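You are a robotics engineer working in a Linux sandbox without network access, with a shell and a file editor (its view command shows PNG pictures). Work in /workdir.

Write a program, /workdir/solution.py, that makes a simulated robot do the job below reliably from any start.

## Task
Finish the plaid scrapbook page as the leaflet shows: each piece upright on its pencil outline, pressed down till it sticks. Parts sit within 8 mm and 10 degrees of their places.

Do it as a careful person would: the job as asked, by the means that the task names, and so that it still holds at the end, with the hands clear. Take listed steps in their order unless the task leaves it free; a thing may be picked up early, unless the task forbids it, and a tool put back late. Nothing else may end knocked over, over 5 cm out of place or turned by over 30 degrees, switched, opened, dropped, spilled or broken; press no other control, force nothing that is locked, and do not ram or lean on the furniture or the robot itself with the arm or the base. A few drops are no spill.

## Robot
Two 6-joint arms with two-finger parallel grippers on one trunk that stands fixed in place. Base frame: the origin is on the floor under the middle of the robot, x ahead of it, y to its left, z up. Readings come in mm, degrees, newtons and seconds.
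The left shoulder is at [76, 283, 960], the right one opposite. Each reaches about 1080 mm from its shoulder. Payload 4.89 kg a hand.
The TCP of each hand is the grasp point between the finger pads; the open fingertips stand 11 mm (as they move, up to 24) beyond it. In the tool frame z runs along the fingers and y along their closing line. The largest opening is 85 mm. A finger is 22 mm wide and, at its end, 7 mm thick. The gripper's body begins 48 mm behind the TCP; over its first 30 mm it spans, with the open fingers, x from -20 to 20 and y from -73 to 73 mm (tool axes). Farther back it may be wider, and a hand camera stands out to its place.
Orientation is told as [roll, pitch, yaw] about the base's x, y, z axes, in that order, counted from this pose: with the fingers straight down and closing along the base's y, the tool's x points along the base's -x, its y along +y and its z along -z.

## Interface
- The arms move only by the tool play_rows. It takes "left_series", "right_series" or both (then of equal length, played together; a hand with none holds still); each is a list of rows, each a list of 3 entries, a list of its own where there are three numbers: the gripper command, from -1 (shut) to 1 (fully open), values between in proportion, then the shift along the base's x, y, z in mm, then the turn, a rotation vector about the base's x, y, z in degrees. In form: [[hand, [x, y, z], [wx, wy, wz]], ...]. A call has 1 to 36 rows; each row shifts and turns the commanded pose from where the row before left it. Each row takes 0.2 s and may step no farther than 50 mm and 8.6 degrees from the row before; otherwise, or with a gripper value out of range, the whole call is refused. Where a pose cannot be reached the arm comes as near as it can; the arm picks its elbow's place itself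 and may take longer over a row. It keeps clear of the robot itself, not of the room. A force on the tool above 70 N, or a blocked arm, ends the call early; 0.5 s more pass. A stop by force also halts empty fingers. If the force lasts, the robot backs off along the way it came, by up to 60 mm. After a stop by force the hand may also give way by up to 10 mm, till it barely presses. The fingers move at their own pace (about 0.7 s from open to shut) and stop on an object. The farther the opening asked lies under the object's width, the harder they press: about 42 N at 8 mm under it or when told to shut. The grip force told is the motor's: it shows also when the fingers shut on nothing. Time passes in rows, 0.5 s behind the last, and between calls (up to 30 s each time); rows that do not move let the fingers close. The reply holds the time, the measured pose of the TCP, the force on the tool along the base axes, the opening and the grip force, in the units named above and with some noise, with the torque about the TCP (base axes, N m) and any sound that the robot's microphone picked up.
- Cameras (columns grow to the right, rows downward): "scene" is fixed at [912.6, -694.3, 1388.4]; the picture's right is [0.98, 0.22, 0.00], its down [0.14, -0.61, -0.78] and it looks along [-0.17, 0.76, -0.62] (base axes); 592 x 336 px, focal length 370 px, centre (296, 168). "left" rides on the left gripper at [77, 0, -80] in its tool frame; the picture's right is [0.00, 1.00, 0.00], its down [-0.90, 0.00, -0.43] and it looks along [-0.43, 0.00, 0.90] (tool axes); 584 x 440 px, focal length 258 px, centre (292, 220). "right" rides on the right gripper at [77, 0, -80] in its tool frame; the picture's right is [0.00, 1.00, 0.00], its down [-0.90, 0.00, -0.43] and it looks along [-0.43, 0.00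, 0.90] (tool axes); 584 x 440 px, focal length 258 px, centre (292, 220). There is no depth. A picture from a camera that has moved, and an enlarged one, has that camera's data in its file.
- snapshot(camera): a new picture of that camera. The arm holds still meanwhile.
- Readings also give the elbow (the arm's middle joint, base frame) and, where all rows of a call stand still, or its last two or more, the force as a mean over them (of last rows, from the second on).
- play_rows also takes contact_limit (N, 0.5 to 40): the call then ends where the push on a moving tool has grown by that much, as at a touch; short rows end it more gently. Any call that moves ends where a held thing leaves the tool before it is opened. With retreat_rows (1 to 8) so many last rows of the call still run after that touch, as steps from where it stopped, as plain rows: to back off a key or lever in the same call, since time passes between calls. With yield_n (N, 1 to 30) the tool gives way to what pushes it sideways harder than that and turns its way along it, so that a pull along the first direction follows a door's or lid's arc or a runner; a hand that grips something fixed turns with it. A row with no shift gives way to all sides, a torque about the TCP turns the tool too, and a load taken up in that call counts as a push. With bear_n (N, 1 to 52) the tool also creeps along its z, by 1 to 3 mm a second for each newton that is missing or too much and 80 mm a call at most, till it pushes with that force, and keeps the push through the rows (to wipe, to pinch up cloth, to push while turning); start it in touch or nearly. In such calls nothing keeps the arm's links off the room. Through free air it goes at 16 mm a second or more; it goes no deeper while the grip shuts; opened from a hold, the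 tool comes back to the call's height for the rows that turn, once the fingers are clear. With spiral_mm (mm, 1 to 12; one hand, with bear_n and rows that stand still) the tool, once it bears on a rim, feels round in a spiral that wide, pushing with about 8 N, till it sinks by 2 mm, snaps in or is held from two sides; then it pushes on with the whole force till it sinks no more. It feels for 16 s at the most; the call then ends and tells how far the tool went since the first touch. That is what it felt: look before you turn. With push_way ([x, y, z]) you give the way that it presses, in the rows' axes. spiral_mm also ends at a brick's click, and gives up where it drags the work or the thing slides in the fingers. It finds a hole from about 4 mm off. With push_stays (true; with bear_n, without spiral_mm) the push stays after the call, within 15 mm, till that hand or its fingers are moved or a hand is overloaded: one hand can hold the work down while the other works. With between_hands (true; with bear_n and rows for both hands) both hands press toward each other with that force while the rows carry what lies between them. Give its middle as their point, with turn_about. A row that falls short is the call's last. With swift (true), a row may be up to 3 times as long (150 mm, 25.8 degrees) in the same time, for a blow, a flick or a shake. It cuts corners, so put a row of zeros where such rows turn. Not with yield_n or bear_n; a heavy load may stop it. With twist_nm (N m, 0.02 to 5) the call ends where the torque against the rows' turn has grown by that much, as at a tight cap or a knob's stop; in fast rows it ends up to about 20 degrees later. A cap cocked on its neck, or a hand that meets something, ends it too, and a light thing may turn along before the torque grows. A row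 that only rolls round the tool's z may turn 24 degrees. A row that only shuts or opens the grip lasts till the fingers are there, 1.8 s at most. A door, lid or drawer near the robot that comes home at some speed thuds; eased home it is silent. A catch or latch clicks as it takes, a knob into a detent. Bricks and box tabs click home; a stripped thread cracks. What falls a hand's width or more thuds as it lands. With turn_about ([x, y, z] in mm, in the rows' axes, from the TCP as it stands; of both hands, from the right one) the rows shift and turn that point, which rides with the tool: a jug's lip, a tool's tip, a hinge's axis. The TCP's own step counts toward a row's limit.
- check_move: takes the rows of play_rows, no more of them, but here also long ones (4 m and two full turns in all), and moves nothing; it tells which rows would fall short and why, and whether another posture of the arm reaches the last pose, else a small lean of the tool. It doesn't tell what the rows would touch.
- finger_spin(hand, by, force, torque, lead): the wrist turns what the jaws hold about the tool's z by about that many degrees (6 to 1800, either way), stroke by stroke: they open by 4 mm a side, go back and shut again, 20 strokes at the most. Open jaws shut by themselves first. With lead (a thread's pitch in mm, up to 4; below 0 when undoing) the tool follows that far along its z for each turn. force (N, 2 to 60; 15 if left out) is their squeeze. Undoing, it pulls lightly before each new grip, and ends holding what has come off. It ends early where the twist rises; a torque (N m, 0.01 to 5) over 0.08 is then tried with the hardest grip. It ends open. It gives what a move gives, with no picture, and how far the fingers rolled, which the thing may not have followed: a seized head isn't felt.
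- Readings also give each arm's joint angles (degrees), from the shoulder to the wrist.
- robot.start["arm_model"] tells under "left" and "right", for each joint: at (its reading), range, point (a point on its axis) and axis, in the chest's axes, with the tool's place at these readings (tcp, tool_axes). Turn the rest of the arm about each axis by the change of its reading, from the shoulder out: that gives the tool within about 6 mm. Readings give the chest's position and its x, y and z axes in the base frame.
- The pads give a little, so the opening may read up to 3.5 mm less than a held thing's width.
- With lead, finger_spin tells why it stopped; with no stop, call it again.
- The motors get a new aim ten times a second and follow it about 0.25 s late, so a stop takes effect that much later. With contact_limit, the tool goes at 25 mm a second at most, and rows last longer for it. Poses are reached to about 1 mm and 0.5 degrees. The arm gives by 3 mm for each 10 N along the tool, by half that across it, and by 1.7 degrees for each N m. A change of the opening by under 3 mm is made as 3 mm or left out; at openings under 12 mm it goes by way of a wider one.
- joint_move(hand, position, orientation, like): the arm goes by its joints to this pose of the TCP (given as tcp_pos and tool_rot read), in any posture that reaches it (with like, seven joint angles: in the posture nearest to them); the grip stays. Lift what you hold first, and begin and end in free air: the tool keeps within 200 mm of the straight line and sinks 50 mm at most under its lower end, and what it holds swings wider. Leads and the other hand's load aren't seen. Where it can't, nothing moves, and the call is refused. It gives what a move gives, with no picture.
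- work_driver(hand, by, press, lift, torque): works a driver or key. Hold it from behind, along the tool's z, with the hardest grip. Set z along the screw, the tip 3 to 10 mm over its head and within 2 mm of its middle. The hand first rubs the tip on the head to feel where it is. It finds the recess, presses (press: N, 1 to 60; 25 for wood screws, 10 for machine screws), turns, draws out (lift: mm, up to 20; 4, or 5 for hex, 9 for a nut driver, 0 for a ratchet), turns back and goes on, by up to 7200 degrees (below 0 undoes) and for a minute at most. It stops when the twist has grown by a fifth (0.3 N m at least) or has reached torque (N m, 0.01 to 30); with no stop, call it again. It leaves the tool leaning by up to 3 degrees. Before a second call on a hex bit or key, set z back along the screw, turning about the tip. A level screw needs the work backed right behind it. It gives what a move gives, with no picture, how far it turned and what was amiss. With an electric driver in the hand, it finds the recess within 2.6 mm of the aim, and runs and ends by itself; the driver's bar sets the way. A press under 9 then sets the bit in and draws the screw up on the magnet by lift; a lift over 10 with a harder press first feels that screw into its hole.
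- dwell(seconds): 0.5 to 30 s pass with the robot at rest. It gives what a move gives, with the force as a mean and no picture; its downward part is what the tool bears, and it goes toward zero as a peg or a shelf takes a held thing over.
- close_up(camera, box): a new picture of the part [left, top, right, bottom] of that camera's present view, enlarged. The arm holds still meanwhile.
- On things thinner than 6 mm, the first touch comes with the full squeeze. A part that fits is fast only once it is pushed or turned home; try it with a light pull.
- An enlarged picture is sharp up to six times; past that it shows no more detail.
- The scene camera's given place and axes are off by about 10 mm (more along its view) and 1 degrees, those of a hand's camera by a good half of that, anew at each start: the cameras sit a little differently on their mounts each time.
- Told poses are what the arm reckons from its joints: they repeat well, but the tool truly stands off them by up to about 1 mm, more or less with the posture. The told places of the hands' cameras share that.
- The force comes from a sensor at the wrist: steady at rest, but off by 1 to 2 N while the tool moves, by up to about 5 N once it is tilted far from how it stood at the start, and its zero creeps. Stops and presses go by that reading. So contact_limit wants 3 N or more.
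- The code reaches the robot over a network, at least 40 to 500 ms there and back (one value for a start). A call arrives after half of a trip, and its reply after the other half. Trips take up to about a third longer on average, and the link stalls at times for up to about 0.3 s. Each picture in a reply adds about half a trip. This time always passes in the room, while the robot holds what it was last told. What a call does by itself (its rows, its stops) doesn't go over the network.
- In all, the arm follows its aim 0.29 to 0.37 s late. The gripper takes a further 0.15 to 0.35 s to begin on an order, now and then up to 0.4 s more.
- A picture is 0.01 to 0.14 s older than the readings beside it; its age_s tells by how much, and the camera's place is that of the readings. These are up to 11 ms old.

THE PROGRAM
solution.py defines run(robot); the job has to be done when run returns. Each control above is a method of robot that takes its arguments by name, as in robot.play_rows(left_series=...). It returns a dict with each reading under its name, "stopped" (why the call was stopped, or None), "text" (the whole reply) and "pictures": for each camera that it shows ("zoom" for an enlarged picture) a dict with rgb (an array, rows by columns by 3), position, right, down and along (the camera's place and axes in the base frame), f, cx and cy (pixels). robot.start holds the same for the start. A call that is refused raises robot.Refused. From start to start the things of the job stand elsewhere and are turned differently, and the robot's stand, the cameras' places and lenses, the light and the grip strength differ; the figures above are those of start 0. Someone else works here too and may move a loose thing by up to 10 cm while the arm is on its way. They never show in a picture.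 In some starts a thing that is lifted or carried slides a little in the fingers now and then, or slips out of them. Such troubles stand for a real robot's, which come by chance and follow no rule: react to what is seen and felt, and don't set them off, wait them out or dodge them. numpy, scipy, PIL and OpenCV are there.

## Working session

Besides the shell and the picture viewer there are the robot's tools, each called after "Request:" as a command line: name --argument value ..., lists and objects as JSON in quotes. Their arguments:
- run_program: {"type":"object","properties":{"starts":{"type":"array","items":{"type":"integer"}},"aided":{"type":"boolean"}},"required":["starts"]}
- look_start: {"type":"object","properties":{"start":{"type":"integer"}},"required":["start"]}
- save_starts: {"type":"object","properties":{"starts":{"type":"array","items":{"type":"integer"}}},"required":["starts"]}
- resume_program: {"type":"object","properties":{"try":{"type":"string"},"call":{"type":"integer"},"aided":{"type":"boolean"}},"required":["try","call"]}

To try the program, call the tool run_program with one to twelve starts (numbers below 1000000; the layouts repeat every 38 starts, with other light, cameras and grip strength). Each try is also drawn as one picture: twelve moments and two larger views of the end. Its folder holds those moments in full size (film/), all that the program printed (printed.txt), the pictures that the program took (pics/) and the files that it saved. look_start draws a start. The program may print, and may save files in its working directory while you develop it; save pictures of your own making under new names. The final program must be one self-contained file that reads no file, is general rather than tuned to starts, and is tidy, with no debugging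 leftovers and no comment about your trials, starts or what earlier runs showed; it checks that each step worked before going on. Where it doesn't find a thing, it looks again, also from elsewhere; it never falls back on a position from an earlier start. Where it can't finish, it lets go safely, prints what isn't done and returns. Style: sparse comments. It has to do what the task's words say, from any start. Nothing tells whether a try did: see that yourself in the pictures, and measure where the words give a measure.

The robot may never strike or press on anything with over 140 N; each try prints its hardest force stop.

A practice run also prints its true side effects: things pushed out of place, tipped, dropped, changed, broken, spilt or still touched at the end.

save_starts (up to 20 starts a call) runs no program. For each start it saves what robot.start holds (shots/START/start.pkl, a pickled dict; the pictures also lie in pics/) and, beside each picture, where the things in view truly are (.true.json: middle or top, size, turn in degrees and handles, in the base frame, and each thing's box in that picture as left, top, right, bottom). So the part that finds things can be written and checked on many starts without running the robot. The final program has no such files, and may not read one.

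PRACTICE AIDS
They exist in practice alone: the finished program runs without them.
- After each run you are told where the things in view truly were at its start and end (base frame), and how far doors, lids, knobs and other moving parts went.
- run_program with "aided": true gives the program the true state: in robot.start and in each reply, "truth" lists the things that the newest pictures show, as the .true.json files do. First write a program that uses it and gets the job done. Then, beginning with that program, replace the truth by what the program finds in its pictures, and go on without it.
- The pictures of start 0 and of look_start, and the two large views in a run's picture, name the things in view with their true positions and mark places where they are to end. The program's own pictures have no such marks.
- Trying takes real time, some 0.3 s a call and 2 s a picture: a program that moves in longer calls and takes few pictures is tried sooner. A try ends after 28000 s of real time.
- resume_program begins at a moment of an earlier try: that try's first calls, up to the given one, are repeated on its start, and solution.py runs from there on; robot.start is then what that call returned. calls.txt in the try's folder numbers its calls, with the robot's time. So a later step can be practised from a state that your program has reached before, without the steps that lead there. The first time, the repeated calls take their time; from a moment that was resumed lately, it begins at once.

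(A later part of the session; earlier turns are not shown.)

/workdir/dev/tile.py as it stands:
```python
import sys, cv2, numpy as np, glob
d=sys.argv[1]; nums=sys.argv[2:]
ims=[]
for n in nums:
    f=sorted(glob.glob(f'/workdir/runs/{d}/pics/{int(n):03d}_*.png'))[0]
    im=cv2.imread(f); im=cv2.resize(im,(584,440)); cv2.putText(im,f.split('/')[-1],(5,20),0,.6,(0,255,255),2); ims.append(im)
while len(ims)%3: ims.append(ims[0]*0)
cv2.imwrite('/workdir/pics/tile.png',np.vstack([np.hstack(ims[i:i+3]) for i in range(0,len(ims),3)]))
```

View /workdir/pics/tile_a.png

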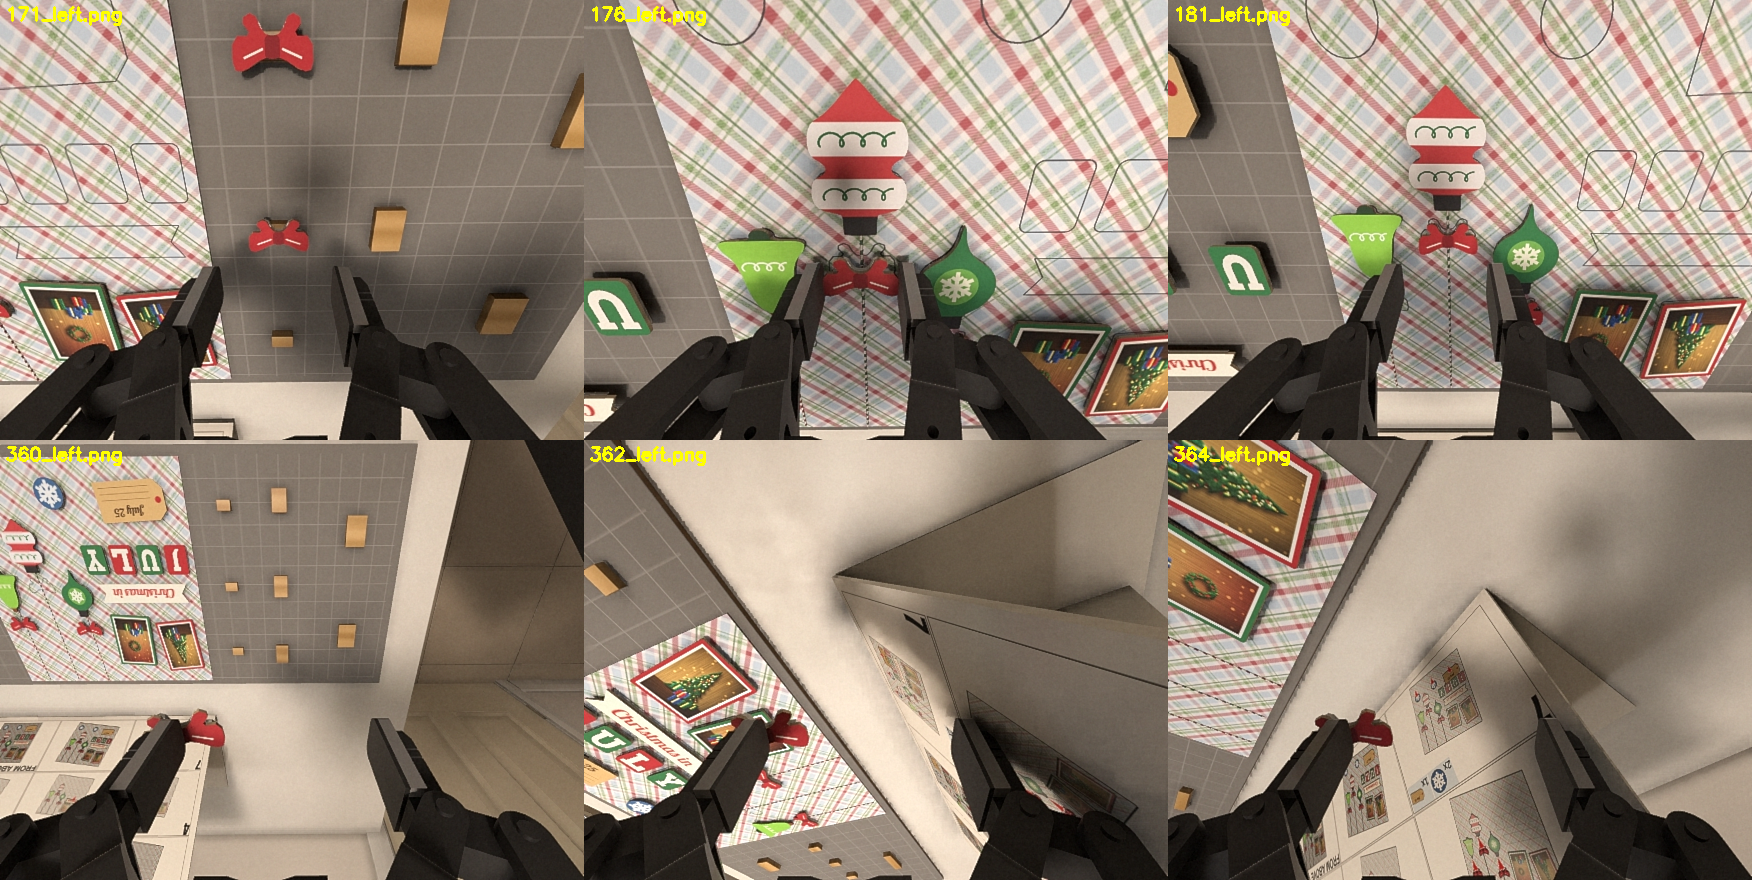

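View /workdir/pics/tile_b.png

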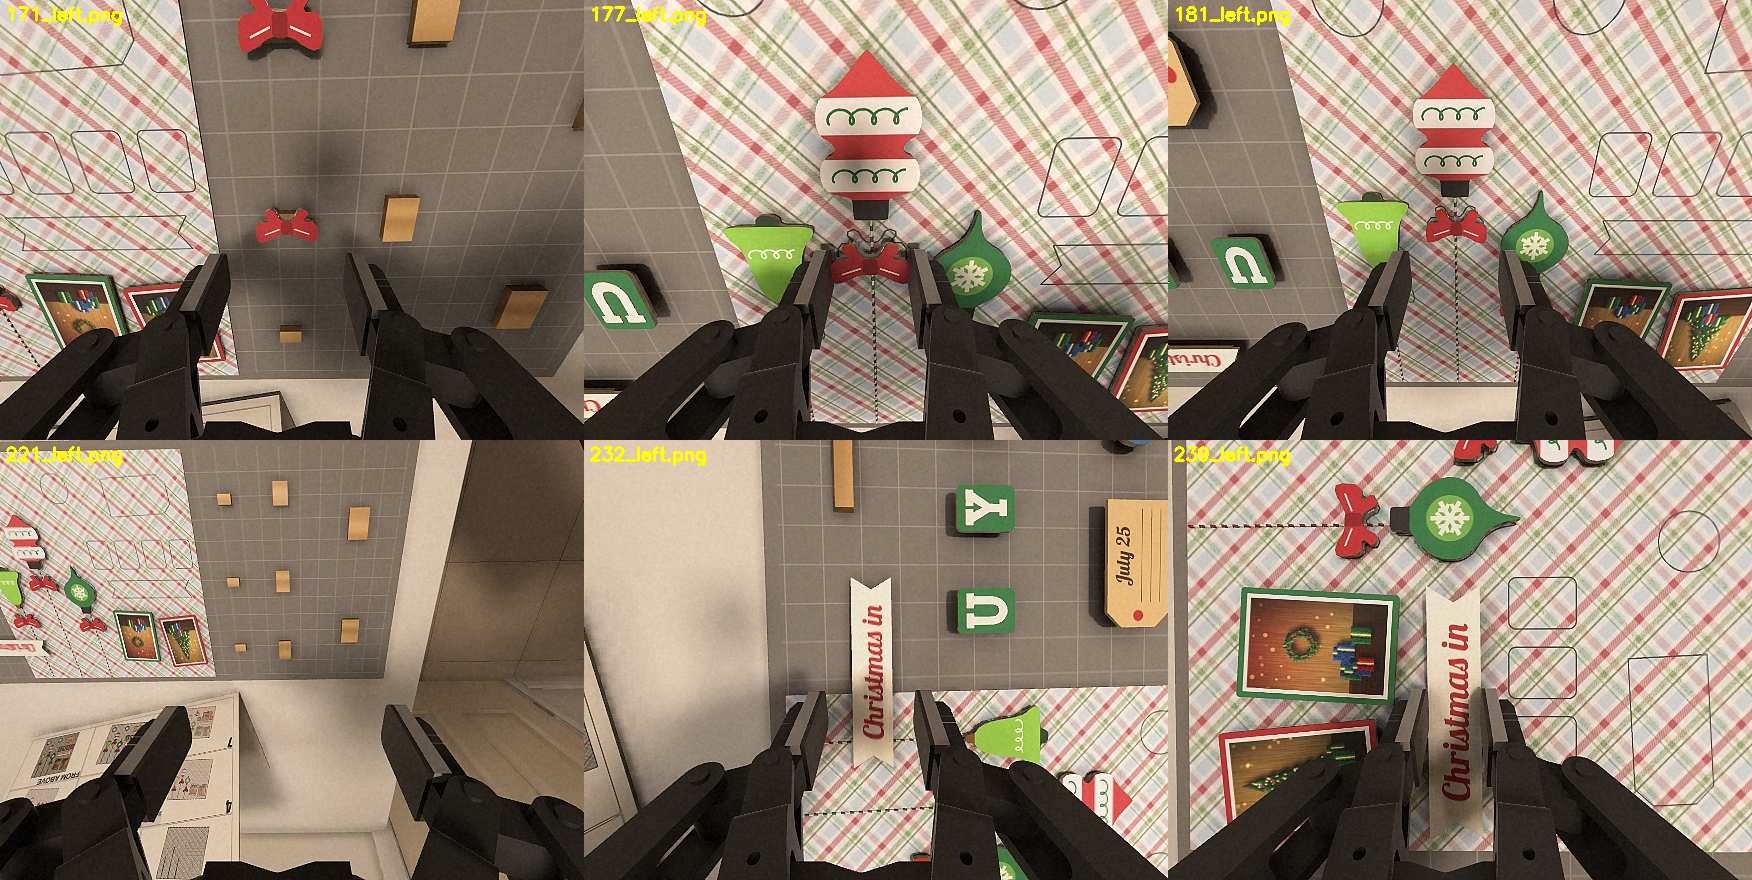

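```bash
cd /workdir; ls runs/060_start504/pics/*.png | xargs -n1 basename| tr '\n' ' ' | cut -c800-; python3 dev/tile.py 060_start504 244 250 $(ls runs/060_start504/pics/*.png | xargs -n1 basename | cut -c1-3 | awk '$1>250' | head -7); cp pics/tile.png pics/tile_b.png
```

```text
t.png 288_right.png 295_right.png 300_right.png 305_right.png 312_right.png 319_right.png 321_right.png 325_left.png 328_right.png 330_right.png 332_right.png 334_right.png 342_right.png 345_right.png 348_left.png 351_right.png 353_right.png 355_right.png 358_left.png 365_left.png 370_left.png 375_left.png 377_left.png 380_right.png 384_left.png 386_left.png 388_left.png 390_left.png 396_left.png 401_left.png 407_left.png 409_left.png 412_right.png 415_left.png 417_left.png 419_left.png 421_left.png 427_left.png 433_left.png 438_left.png 440_left.png 443_right.png 446_left.png 448_left.png 450_left.png 452_left.png 460_left.png 465_left.png 
```

View /workdir/pics/tile_b.png

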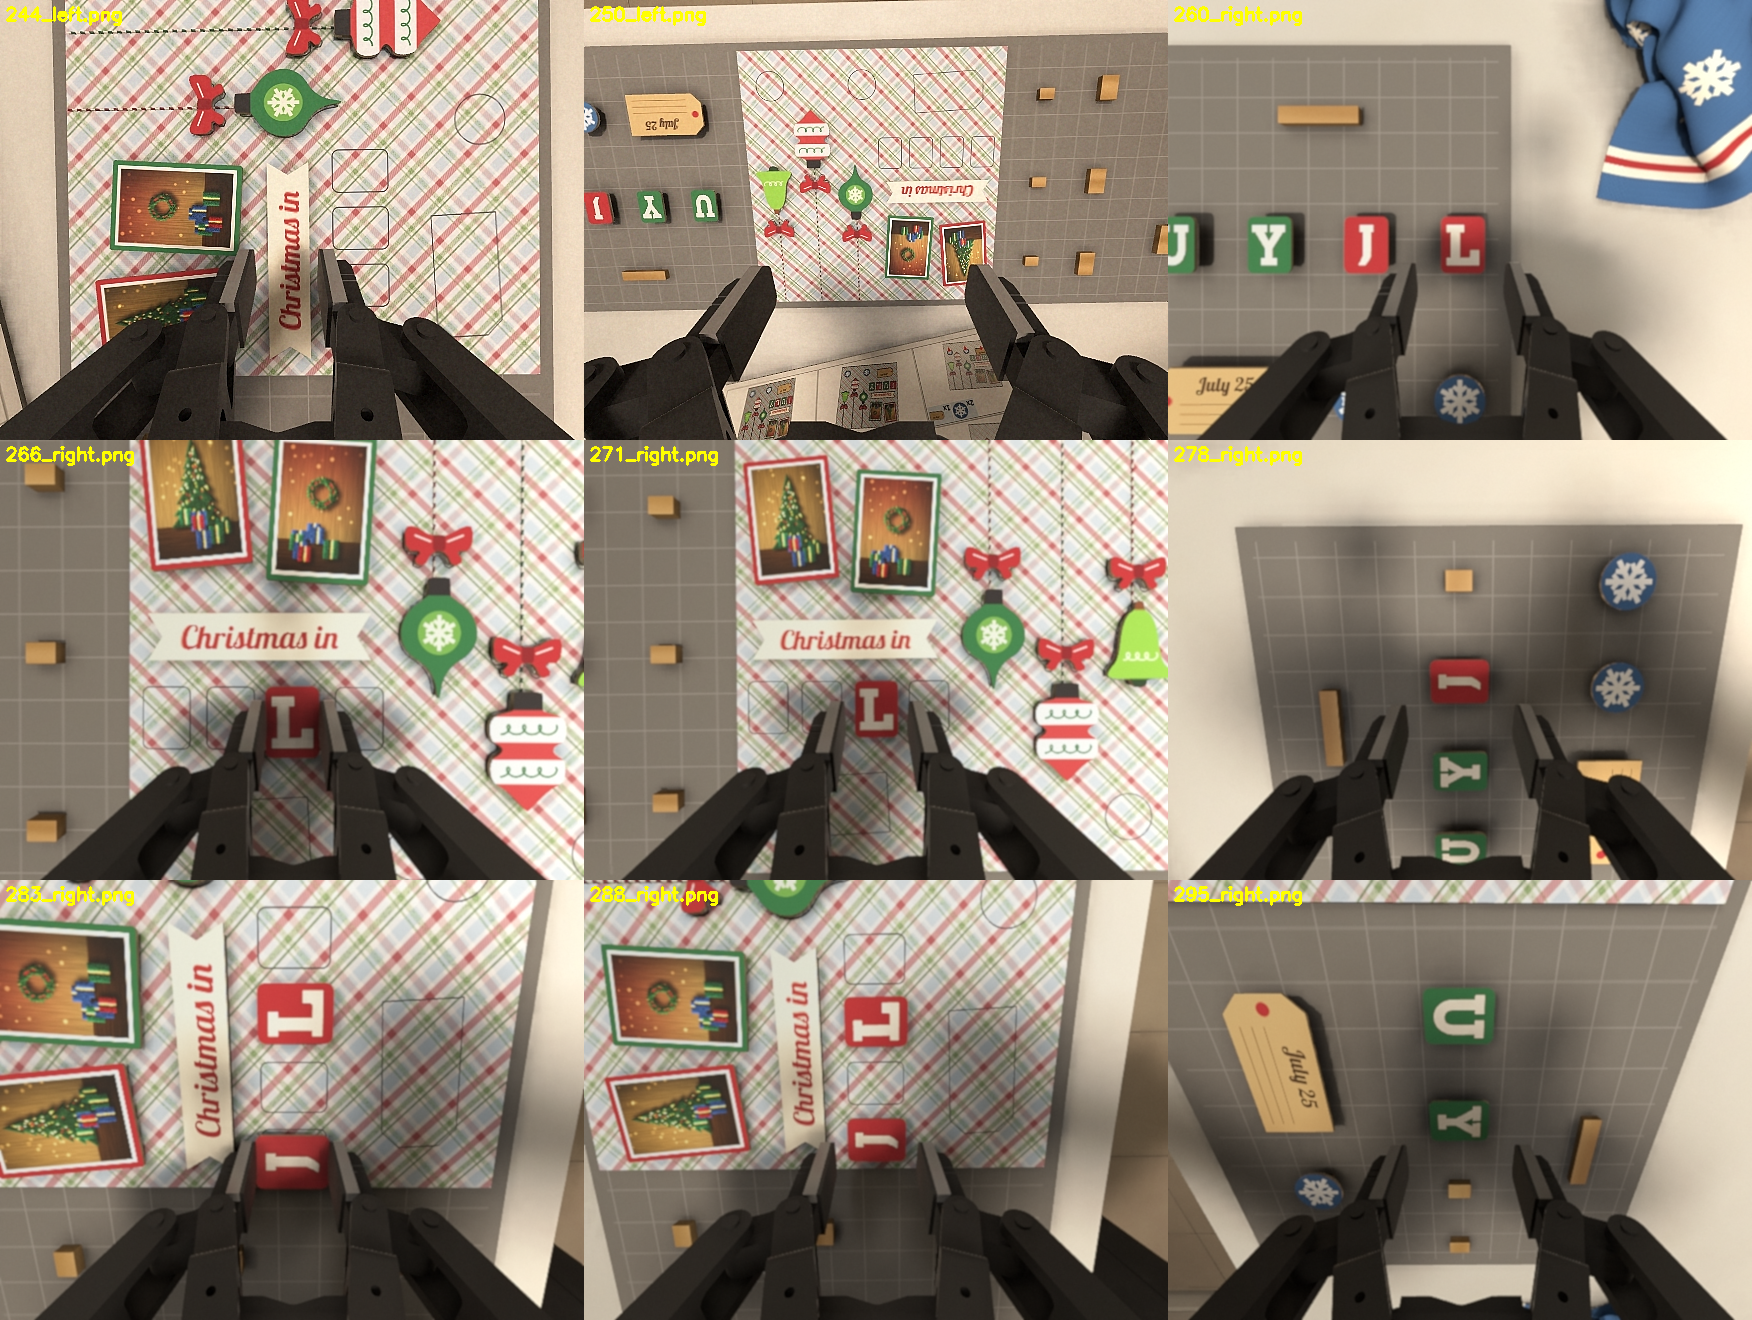

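```bash
cd /workdir; python3 dev/tile.py 060_start504 312 319 321 330 342 345 353 365 370; cp pics/tile.png pics/tile_b.png
```

```text
(no output)
```

View /workdir/pics/tile_b.png

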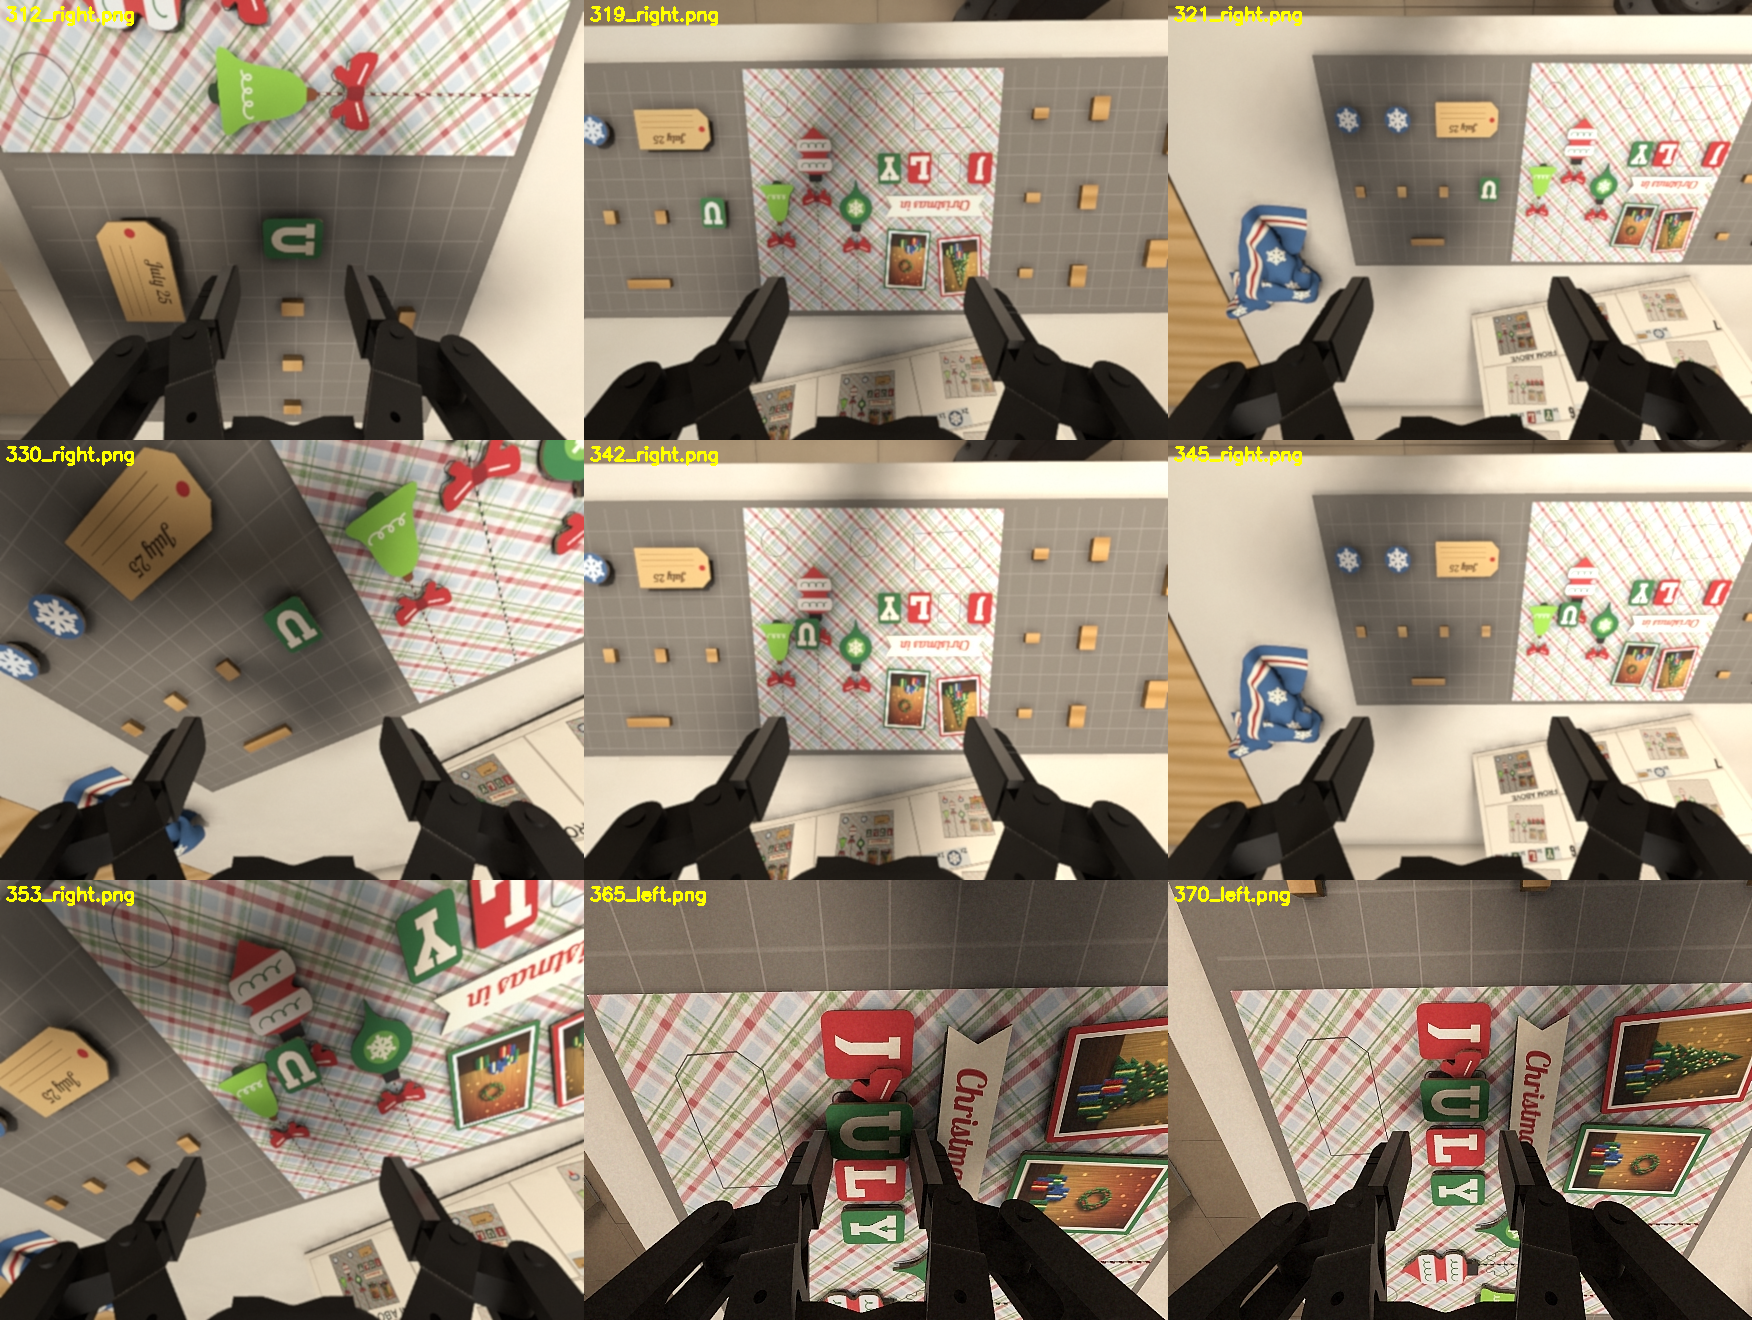

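```bash
cd /workdir; cat dev/base.py | head -60; cat dev/e17.py | head -70; cat runs/060_start507/pics/181_left.json | head -40; sed -n 323,348p src/p3_do.py
```

```text
import numpy as np, cv2, pickle
from scipy.spatial.transform import Rotation as Rot
R0 = np.diag([-1., 1., -1.])
U = np.array([.70711,-.70711,0]); V = np.array([.70711,.70711,0]); Z=np.array([0,0,1.])
def rot_of(rpy): return Rot.from_euler('xyz', rpy, degrees=True).as_matrix() @ R0
def att(yaw, tilt=0): return rot_of([0, tilt, yaw])
def ext(gap): return np.sqrt(57.5**2-(gap/2-5.5)**2)-33
class A:
    def __init__(s, b, side):
        s.b=b; s.h=side; s.gap=85; s.yaw=0; s.sync()
    def sync(s):
        s.p=np.array(s.b.last[s.h+'_tcp_pos'],float); r=s.b.last[s.h+'_tool_rot']
        s.R=rot_of(r); s.tilt=r[1]; s.yaw+= (r[2]-s.yaw+180)%360-180
    def get(s,k): return s.b.last[s.h+'_'+k]
    def go(s, p=None, yaw=None, tilt=None, gap=None, step=40, rest=0, quiet=False, **kw):
        p=s.p if p is None else np.array(p,float); yaw=s.yaw if yaw is None else yaw; tilt=s.tilt if tilt is None else tilt
        if gap is not None: s.gap=gap
        g=float(np.clip(s.gap/42.5-1,-1,1))
        n=int(max(1,np.ceil(np.linalg.norm(p-s.p)/step),np.ceil(np.hypot(yaw-s.yaw,tilt-s.tilt)/7.5)))
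        rows=[]; Q=s.R
        for i in range(1,n+1):
            R=att(s.yaw+(yaw-s.yaw)*i/n, s.tilt+(tilt-s.tilt)*i/n)
            rows.append([g,((p-s.p)/n).tolist(),np.degrees(Rot.from_matrix(R@Q.T).as_rotvec()).tolist()]); Q=R
        rows+=[[g,[0,0,0],[0,0,0]]]*rest
        s.p,s.yaw,s.tilt,s.R=p,yaw,tilt,Q
        for i in range(0,len(rows),36):
            s.b.last=r=s.b.r.play_rows(**{s.h+'_series':rows[i:i+36]},**kw)
            if r['stopped']: s.sync(); break
        extra=[l for l in r['text'].split('\n') if not l.startswith(('left_','right_','time_s','chest','stopped in row','right joints','left joints'))]
        if not quiet: print(s.h,'t',r['time_s'],'to',np.round(p,1),round(yaw,1),round(tilt,1),'->',s.get('tcp_pos'),s.get('tool_rot'),'F',s.get('wrist_force'),'gap',s.get('finger_gap'),s.get('grip_force'),(r['stopped'] or '')[:70],extra)
        return r
    def view(s, cam, yaw, tilt, **kw):
        return s.go(np.array(cam)-att(yaw,tilt)@[77,0,-80.], yaw, tilt, **kw)
    def snap(s, box=None, tag=''):
        if box is None: r=s.b.r.snapshot(camera=s.h); p=r['pictures'][s.h]
        else: r=s.b.r.close_up(camera=s.h, box=box); p=r['pictures']['zoom']
        p=dict(p); p['tag']=tag; p['cam']=s.h; p['box']=box; p['pose']=(np.array(s.get('tcp_pos')),s.get('tool_rot')); p['gap']=s.get('finger_gap'); p['truth']=r.get('truth'); p['keys']=list(r)
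        s.b.shots.append(p); return p
    def zoom(s,P,half,tag=''):
        R=s.R; d=R.T@(P-s.p)-[77,0,-80]
        z=d@[-.43,0,.903]; x=292+257.8*d[1]/z; y=220+257.8*(d@[-.903,0,-.43])/z; r=half*257.8/z
        return s.snap([int(max(0,x-r*1.33)),int(max(0,y-r)),int(min(584,x+r*1.33)),int(min(440,y+r))],tag)
class B:
    def __init__(s, robot):
        s.r=robot; s.last=robot.start; s.shots=[]; s.L=A(s,'left'); s.Rt=A(s,'right')
        s.T=robot.start['truth']
        ban=[t for t in s.T if t['name']=='title banner'][0]
        s.o=np.array(ban['centre'])-300*U-110*V; s.o[2]=747.5
    def at(s,u,v,z): return s.o+u*U+v*V+z*Z
    def save(s): pickle.dump(s.shots, open('shots.pkl','wb'))


def run(robot):
    np.set_printoptions(suppress=True, precision=1, linewidth=200)
    job = Job(robot)
    hand = job.hand = job.right
    hand.floor = 747.24
    hand.mount = np.array([-2.955, -.19, .398, -.454, -.038, .561])
    job.page = np.r_[np.array([972, -180]) - spin(-45) @ [299.3, 107.9], -45]

    def find():
        view = job.over_page(0, -20, 320, 90, 15)
        job.page = fit_page([view], job.page, hand.floor, hand.mount, (.01, .01, .01), (12, 5, 3))[0]
        return view

    view = find()
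    # slot, point of its edge, direction of the nudge
    for index, edge, way in (4, (22, -25.5), 90), (5, (22, 68), -90), (9, (-20, -57), 90), (14, (12, -98), -90), (15, (101, -115), 0), (3, (93, -44), 180):
        slot, page = SLOTS[index], job.page.copy()
        before = relative(job.page, best_match(job.target(slot), view, 10, 15).pose)
        hand.opening = 0
        along = spin(way)[:, 0]
        yaw = page[2] + way + 90
        yaw = hand.heading(page[:2]) + wrap(yaw - hand.heading(page[:2]), 180)
        start, end = (upright(placed(page, np.array(edge) + along * d), tip_length(0) + 1.8, yaw) for d in (-11, -1))
        hand.move(at_height(start, 70), at_height(start, 40), steps=(45, 10))
        hand.travel([start], 2, contact_limit=3)
        hand.travel([end], 1.5, rest=2)
        force = hand.force
        hand.travel([start], 4)
        hand.rise()
        view = find()
        after = relative(job.page, best_match(job.target(slot), view, 10, 15).pose)
        print(slot[0], "force", force, "page moved", relative(page, job.page), "piece moved on page", after - before)
    hand.park()
{"position": [679.4, -151.3, 891.8], "right": [-0.7104, 0.7038, -0.0048], "down": [0.6347, 0.6437, 0.4277], "along": [0.3041, 0.3009, -0.9039], "f": 257.8, "cx": 292.0, "cy": 220.0, "age_s": 0.113}                self.loose.append(piece)
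        log("survey", "; ".join(f"{p.kind} {p.score:.2f} {relative(self.page, p.pose).round().astype(int)}" for p in self.loose))
        self.search()
        self.homes = [piece for piece in self.loose if piece.top == ON_BLOCK]

    def search(self):
        """Look from more places for the missing pieces, and closely at all that could be one."""
        refuted = []
        for lookout in LOOKOUTS:
            if not self.missing():
                return
            limit = len(refuted) + 2
            for piece in self.sightings(*lookout, grounds=(True, False)):
                new = not any(other.kind == piece.kind and apart(piece, other) < 10
                              for other in self.loose + self.laid() + refuted)
                if new and piece.score > WEAK_MATCH and self.missing()[piece.kind] and len(refuted) < limit:
                    log("sighted", piece.kind, piece.score, relative(self.page, piece.pose))
                    try:
                        self.loose.append(self.measure(piece))
                    except Trouble:
                        refuted.append(piece)

    def look_at(self, piece, x, y):
        """A close picture of a piece from one side, turning the hand or keeping back if it lies far."""
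        hand, height = self.hand, 165
        ahead = hand.heading(piece.pose[:2])
```

```bash
cd /workdir; cat > dev/e18.py <<'EOF'


def run(robot):
    np.set_printoptions(suppress=True, precision=1, linewidth=200)
    def tell(r, tag=""):
        print(tag, r["time_s"], r["left_tcp_pos"], r["left_tool_rot"], r["left_wrist_force"], r["left_moment"], r["left_finger_gap"], r["left_grip_force"], r.get("stopped"))
        print("   ", [l for l in r["text"].split("\n") if not l.startswith(("left_", "right_", "time_s", "chest"))])
    tell(robot.start, "start")
    for cam in "left", "scene":
        r = robot.snapshot(camera=cam)
        print([(t["name"], t.get("centre"), {k: v for k, v in t.items() if k not in ("name", "centre", "box", "size")}) for t in r["truth"] if "bow" in t["name"]])
    robot.close_up(camera="left", box=[212, 200, 372, 320])
EOF
cat dev/sol_v8.py dev/e18.py > solution.py
```

```text
(no output)
```

Request:
resume_program --try "060_start507" --call 154 --aided true

```text
start 507: the program ran to its end; ended at 340 s after 3 calls; force stops 0; side effects: lay bow1 is still touched; picture: runs/061_start507/film.png
truly, at the start (base frame, mm): chipboard bauble middle [566.0, 219.0, 755.0], turned -45.0 degrees; striped ornament middle [492.0, 145.0, 755.0], turned -45.0 degrees; chipboard bell middle [417.0, 71.0, 755.0], turned -45.0 degrees; chipboard bow middle [611.0, 166.0, 755.0], turned -45.0 degrees; chipboard bow middle [541.0, 95.0, 755.0], turned -45.0 degrees; chipboard bow middle [470.0, 25.0, 755.0], turned -45.0 degrees; matted snapshot middle [474.0, 269.0, 755.0], turned -45.0 degrees; matted snapshot middle [371.0, 166.0, 755.0], turned -45.0 degrees; title banner middle [972.0, -180.0, 755.0], turned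 -45.0 degrees; letter j tile middle [933.0, -269.0, 755.0], turned -45.0 degrees; letter u tile middle [841.0, -177.0, 755.0], turned -45.0 degrees; letter l tile middle [979.0, -315.0, 755.0], turned -45.0 degrees; letter y tile middle [887.0, -223.0, 755.0], turned -45.0 degrees; date tag middle [788.0, -272.0, 755.0], turned -45.0 degrees; snowflake disc middle [856.0, -339.0, 755.0], turned -45.0 degrees; snowflake disc middle [904.0, -387.0, 755.0], turned -45.0 degrees
truly, at the end (base frame, mm): chipboard bauble middle [705.0, -56.0, 750.0], turned -45.0 degrees; striped ornament middle [696.0, -135.0, 750.0], turned -45.0 degrees; chipboard bell middle [772.0, -128.0, 750.0], turned -45.0 degrees; chipboard bow middle [741.0, -20.0, 750.0], turned -45.0 degrees; chipboard bow middle [733.0, -98.0, 750.0], turned -45.0 degrees; chipboard bow middle [470.0, 25.0, 755.0], turned -45.0 degrees; matted snapshot middle [667.0, 97.0, 750.0], turned -40.0 degrees; matted snapshot middle [710.0, 41.0, 750.0], turned -49.0 degrees; title banner middle [972.0, -180.0, 755.0], turned -45.0 degrees; letter j tile middle [933.0, -269.0, 755.0], turned -45.0 degrees; letter u tile middle [842.0, -177.0, 755.0], turned -45.0 degrees; letter l tile middle [979.0, -315.0, 755.0], turned -45.0 degrees; letter y tile middle [887.0, -223.0, 755.0], turned -45.0 degrees; date tag middle [788.0, -272.0, 755.0], turned -45.0 degrees; snowflake disc middle [856.0, -339.0, 755.0], turned -45.0 degrees; snowflake disc middle [904.0, -388.0, 755.0], turned -45.0 degrees
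start 338.6 [732.3, -98.6, 776.3] [-0.3, -0.3, 45.3] [-0.5, -0.3, 24.9] [-0.15, 0.05, 0.01] 0.0 31.7 None
    ["left joints allow a turn about the tool's z of: [250.0, -100.0]"]
[('chipboard bow', [741.0, -20.0, 750.0], {'yaw': -45.0, 'tilt': 0, 'foot_top_z': [748.0, 753.0]}), ('chipboard bow', [733.0, -98.0, 750.0], {'yaw': -45.0, 'tilt': 0, 'foot_top_z': [748.0, 753.0]}), ('chipboard bow', [470.0, 25.0, 755.0], {'yaw': -45.0, 'tilt': 0, 'foot_top_z': [753.0, 758.0]})]
[('chipboard bow', [741.0, -20.0, 750.0], {'yaw': -45.0, 'tilt': 0, 'foot_top_z': [748.0, 753.0]}), ('chipboard bow', [733.0, -98.0, 750.0], {'yaw': -45.0, 'tilt': 0, 'foot_top_z': [748.0, 753.0]}), ('chipboard bow', [470.0, 25.0, 755.0], {'yaw': -45.0, 'tilt': 0, 'foot_top_z': [753.0, 758.0]})]
```

```bash
cd /workdir; cat > dev/e18.py <<'EOF'


def run(robot):
    np.set_printoptions(suppress=True, precision=1, linewidth=200)
    def tell(r, tag=""):
        print(tag, r["time_s"], r["left_tcp_pos"], r["left_tool_rot"], r["left_wrist_force"], r["left_moment"], r["left_finger_gap"], r["left_grip_force"], r.get("stopped"))
    def bow():
        r = robot.snapshot(camera="left")
        print("     ", [(t.get("centre"), t["yaw"], t["tilt"]) for t in r["truth"] if "bow" in t["name"] and t["centre"][1] < -60])
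    tell(robot.start, "start")
    robot.close_up(camera="left", box=[212, 220, 372, 340])
    for dz in 2, 2, 2, 1, 1, 1, 1, 1, 1, 2, 2, 5, 20:
        tell(robot.play_rows(left_series=[[-1, [0, 0, dz], [0, 0, 0]]] + [[-1, [0, 0, 0], [0, 0, 0]]] * 2), dz)
        bow()
    robot.close_up(camera="left", box=[212, 220, 372, 340])
EOF
cat dev/sol_v8.py dev/e18.py > solution.py
```

```text
(no output)
```

Request:
resume_program --try "060_start507" --call 154 --aided true

```text
start 507: the program ran to its end; ended at 365 s after 28 calls; force stops 0; side effects: none; picture: runs/062_start507/film.png
truly, at the start (base frame, mm): chipboard bauble middle [566.0, 219.0, 755.0], turned -45.0 degrees; striped ornament middle [492.0, 145.0, 755.0], turned -45.0 degrees; chipboard bell middle [417.0, 71.0, 755.0], turned -45.0 degrees; chipboard bow middle [611.0, 166.0, 755.0], turned -45.0 degrees; chipboard bow middle [541.0, 95.0, 755.0], turned -45.0 degrees; chipboard bow middle [470.0, 25.0, 755.0], turned -45.0 degrees; matted snapshot middle [474.0, 269.0, 755.0], turned -45.0 degrees; matted snapshot middle [371.0, 166.0, 755.0], turned -45.0 degrees; title banner middle [972.0, -180.0, 755.0], turned -45.0 degrees; letter j tile middle [933.0, -269.0, 755.0], turned -45.0 degrees; letter u tile middle [841.0, -177.0, 755.0], turned -45.0 degrees; letter l tile middle [979.0, -315.0, 755.0], turned -45.0 degrees; letter y tile middle [887.0, -223.0, 755.0], turned -45.0 degrees; date tag middle [788.0, -272.0, 755.0], turned -45.0 degrees; snowflake disc middle [856.0, -339.0, 755.0], turned -45.0 degrees; snowflake disc middle [904.0, -387.0, 755.0], turned -45.0 degrees
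truly, at the end (base frame, mm): chipboard bauble middle [704.0, -55.0, 750.0], turned -45.0 degrees; striped ornament middle [695.0, -135.0, 751.0], turned -45.0 degrees; chipboard bell middle [771.0, -127.0, 751.0], turned -45.0 degrees; chipboard bow middle [740.0, -19.0, 750.0], turned -45.0 degrees; chipboard bow middle [732.0, -98.0, 750.0], turned -45.0 degrees; chipboard bow middle [470.0, 25.0, 755.0], turned -45.0 degrees; matted snapshot middle [666.0, 97.0, 750.0], turned -40.0 degrees; matted snapshot middle [709.0, 41.0, 750.0], turned -49.0 degrees; title banner middle [972.0, -180.0, 755.0], turned -45.0 degrees; letter j tile middle [933.0, -269.0, 755.0], turned -45.0 degrees; letter u tile middle [841.0, -177.0, 755.0], turned -45.0 degrees; letter l tile middle [979.0, -315.0, 755.0], turned -45.0 degrees; letter y tile middle [887.0, -223.0, 755.0], turned -45.0 degrees; date tag middle [788.0, -272.0, 755.0], turned -45.0 degrees; snowflake disc middle [856.0, -339.0, 755.0], turned -45.0 degrees; snowflake disc middle [904.0, -387.0, 755.0], turned -45.0 degrees
start 338.6 [732.3, -98.6, 776.3] [-0.3, -0.3, 45.3] [-0.5, -0.3, 24.9] [-0.15, 0.05, 0.01] 0.0 31.7 None
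2 340.5 [732.3, -98.5, 776.4] [-0.3, -0.3, 45.2] [0.4, -0.9, 19.8] [-0.2, -0.05, 0.0] 0.0 31.7 None
      [([733.0, -98.0, 750.0], -45.0, 0)]
2 342.6 [732.2, -98.5, 776.5] [-0.1, -0.3, 45.3] [0.9, 0.4, 17.1] [-0.14, -0.06, 0.01] 0.0 31.5 None
      [([733.0, -98.0, 750.0], -45.0, 0)]
2 344.6 [732.1, -98.5, 776.5] [-0.1, -0.3, 45.3] [2.2, -0.5, 13.7] [-0.11, -0.04, 0.01] 0.0 31.6 None
      [([733.0, -98.0, 750.0], -45.0, 0)]
1 346.6 [732.0, -98.4, 776.6] [-0.1, -0.3, 45.3] [2.6, -0.4, 11.8] [-0.17, -0.06, 0.0] 0.0 32.2 None
      [([732.0, -98.0, 750.0], -45.0, 0)]
1 348.5 [732.0, -98.4, 776.6] [0.1, -0.2, 45.2] [0.6, -0.6, 10.5] [-0.13, -0.02, 0.0] 0.0 31.8 None
      [([732.0, -98.0, 750.0], -45.0, 0)]
1 350.5 [732.0, -98.3, 776.7] [0.1, -0.2, 45.2] [0.8, -0.7, 8.7] [-0.13, -0.05, 0.01] 0.0 31.9 None
      [([732.0, -98.0, 750.0], -45.0, 0)]
1 352.4 [731.9, -98.2, 776.7] [0.1, -0.2, 45.2] [1.4, -0.8, 6.8] [-0.19, -0.04, 0.01] 0.0 32.1 None
      [([732.0, -98.0, 750.0], -45.0, 0)]
1 354.4 [731.8, -98.1, 776.8] [0.1, -0.2, 45.2] [1.6, -1.1, 4.8] [-0.18, -0.07, 0.02] 0.0 31.5 None
      [([732.0, -98.0, 750.0], -45.0, 0)]
1 356.4 [731.2, -97.8, 776.8] [0.2, -0.2, 45.3] [0.9, -0.6, 3.1] [-0.14, -0.07, 0.02] 0.0 32.0 None
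      [([732.0, -98.0, 750.0], -45.0, 0)]
2 358.4 [730.5, -97.1, 776.9] [0.4, -0.2, 45.2] [-0.1, 0.7, -0.4] [-0.08, -0.01, -0.01] 0.0 22.3 None
      [([732.0, -98.0, 750.0], -44.0, 0)]
2 360.3 [730.5, -97.3, 779.1] [0.4, -0.2, 45.2] [0.3, 0.4, -0.1] [-0.07, 0.04, -0.01] 0.0 22.0 None
      [([732.0, -98.0, 750.0], -45.0, 0)]
5 362.3 [730.6, -97.2, 783.5] [0.4, -0.2, 45.2] [-0.4, 1.3, -0.6] [-0.2, -0.07, 0.0] 0.0 22.5 None
      [([732.0, -98.0, 750.0], -45.0, 0)]
20 364.2 [730.3, -97.0, 803.5] [0.4, -0.2, 45.2] [0.5, 1.2, -0.4] [-0.19, 0.07, 0.0] 0.0 22.3 None
      [([732.0, -98.0, 750.0], -45.0, 0)]
```

```bash
cd /workdir; cat > dev/e18.py <<'EOF'


def run(robot):
    np.set_printoptions(suppress=True, precision=1, linewidth=200)
    def tell(r, tag=""):
        print(tag, r["time_s"], r["left_tcp_pos"], r["left_tool_rot"], r["left_wrist_force"], r["left_moment"], r["left_finger_gap"], r["left_grip_force"], r.get("stopped"))
        print("   ", [l for l in r["text"].split("\n") if not l.startswith(("left_", "right_", "time_s", "chest"))])
    def bow():
        r = robot.snapshot(camera="left")
        print("     ", [(t.get("centre"), t["yaw"], t["tilt"]) for t in r["truth"] if "bow" in t["name"] and t["centre"][1] < -60])
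    tell(robot.start, "start")
    bow()
    robot.close_up(camera="left", box=[212, 220, 372, 340])
EOF
cat dev/sol_v8.py dev/e18.py > solution.py
```

```text
(no output)
```

Request:
resume_program --try "060_start507" --call 155 --aided true

```text
start 507: the program ran to its end; ended at 341 s after 2 calls; force stops 0; side effects: lay bow1 is still touched; picture: runs/063_start507/film.png
truly, at the start (base frame, mm): chipboard bauble middle [566.0, 219.0, 755.0], turned -45.0 degrees; striped ornament middle [492.0, 145.0, 755.0], turned -45.0 degrees; chipboard bell middle [417.0, 71.0, 755.0], turned -45.0 degrees; chipboard bow middle [611.0, 166.0, 755.0], turned -45.0 degrees; chipboard bow middle [541.0, 95.0, 755.0], turned -45.0 degrees; chipboard bow middle [470.0, 25.0, 755.0], turned -45.0 degrees; matted snapshot middle [474.0, 269.0, 755.0], turned -45.0 degrees; matted snapshot middle [371.0, 166.0, 755.0], turned -45.0 degrees; title banner middle [972.0, -180.0, 755.0], turned -45.0 degrees; letter j tile middle [933.0, -269.0, 755.0], turned -45.0 degrees; letter u tile middle [841.0, -177.0, 755.0], turned -45.0 degrees; letter l tile middle [979.0, -315.0, 755.0], turned -45.0 degrees; letter y tile middle [887.0, -223.0, 755.0], turned -45.0 degrees; date tag middle [788.0, -272.0, 755.0], turned -45.0 degrees; snowflake disc middle [856.0, -339.0, 755.0], turned -45.0 degrees; snowflake disc middle [904.0, -387.0, 755.0], turned -45.0 degrees
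truly, at the end (base frame, mm): chipboard bauble middle [705.0, -56.0, 750.0], turned -45.0 degrees; striped ornament middle [696.0, -135.0, 751.0], turned -45.0 degrees; chipboard bell middle [772.0, -128.0, 751.0], turned -45.0 degrees; chipboard bow middle [741.0, -20.0, 750.0], turned -45.0 degrees; chipboard bow middle [731.0, -97.0, 772.0], turned -44.0 degrees; chipboard bow middle [470.0, 25.0, 755.0], turned -45.0 degrees; matted snapshot middle [667.0, 97.0, 750.0], turned -40.0 degrees; matted snapshot middle [710.0, 41.0, 750.0], turned -49.0 degrees; title banner middle [972.0, -180.0, 755.0], turned -45.0 degrees; letter j tile middle [933.0, -269.0, 755.0], turned -45.0 degrees; letter u tile middle [842.0, -177.0, 755.0], turned -45.0 degrees; letter l tile middle [979.0, -315.0, 755.0], turned -45.0 degrees; letter y tile middle [887.0, -223.0, 755.0], turned -45.0 degrees; date tag middle [788.0, -272.0, 755.0], turned -45.0 degrees; snowflake disc middle [856.0, -339.0, 755.0], turned -45.0 degrees; snowflake disc middle [904.0, -388.0, 755.0], turned -45.0 degrees
start 340.1 [730.2, -97.0, 799.2] [0.4, -0.3, 45.3] [-0.4, 1.3, -1.3] [-0.2, -0.05, -0.02] 0.0 22.5 None
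    ["left joints allow a turn about the tool's z of: [250.0, -100.0]"]
      [([731.0, -97.0, 772.0], -44.0, 10)]
```

```bash
cd /workdir; ls runs/06[123]_start507/pics | head -50; python3 - <<'EOF'
import cv2, glob, numpy as np
fs=[glob.glob('/workdir/runs/061_start507/pics/*zoom*.png')[-1], sorted(glob.glob('/workdir/runs/062_start507/pics/*zoom*.png'))[0], sorted(glob.glob('/workdir/runs/062_start507/pics/*zoom*.png'))[-1], glob.glob('/workdir/runs/063_start507/pics/*zoom*.png')[-1]]
ims=[cv2.resize(cv2.imread(f),(640,480)) for f in fs]
cv2.imwrite('/workdir/pics/tile.png',np.vstack([np.hstack(ims[:2]),np.hstack(ims[2:])]))
EOF
```

```text
runs/061_start507/pics:
186_left.json
186_left.png
187_scene.json
187_scene.png
188_zoom.json
188_zoom.png

runs/062_start507/pics:
187_zoom.json
187_zoom.png
189_left.json
189_left.png
191_left.json
191_left.png
193_left.json
193_left.png
195_left.json
195_left.png
197_left.json
197_left.png
199_left.json
199_left.png
201_left.json
201_left.png
204_left.json
204_left.png
206_left.json
206_left.png
208_left.json
208_left.png
210_left.json
210_left.png
212_left.json
212_left.png
214_left.json
214_left.png
215_zoom.json
215_zoom.png

runs/063_start507/pics:
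188_left.json
188_left.png
189_zoom.json
189_zoom.png
```

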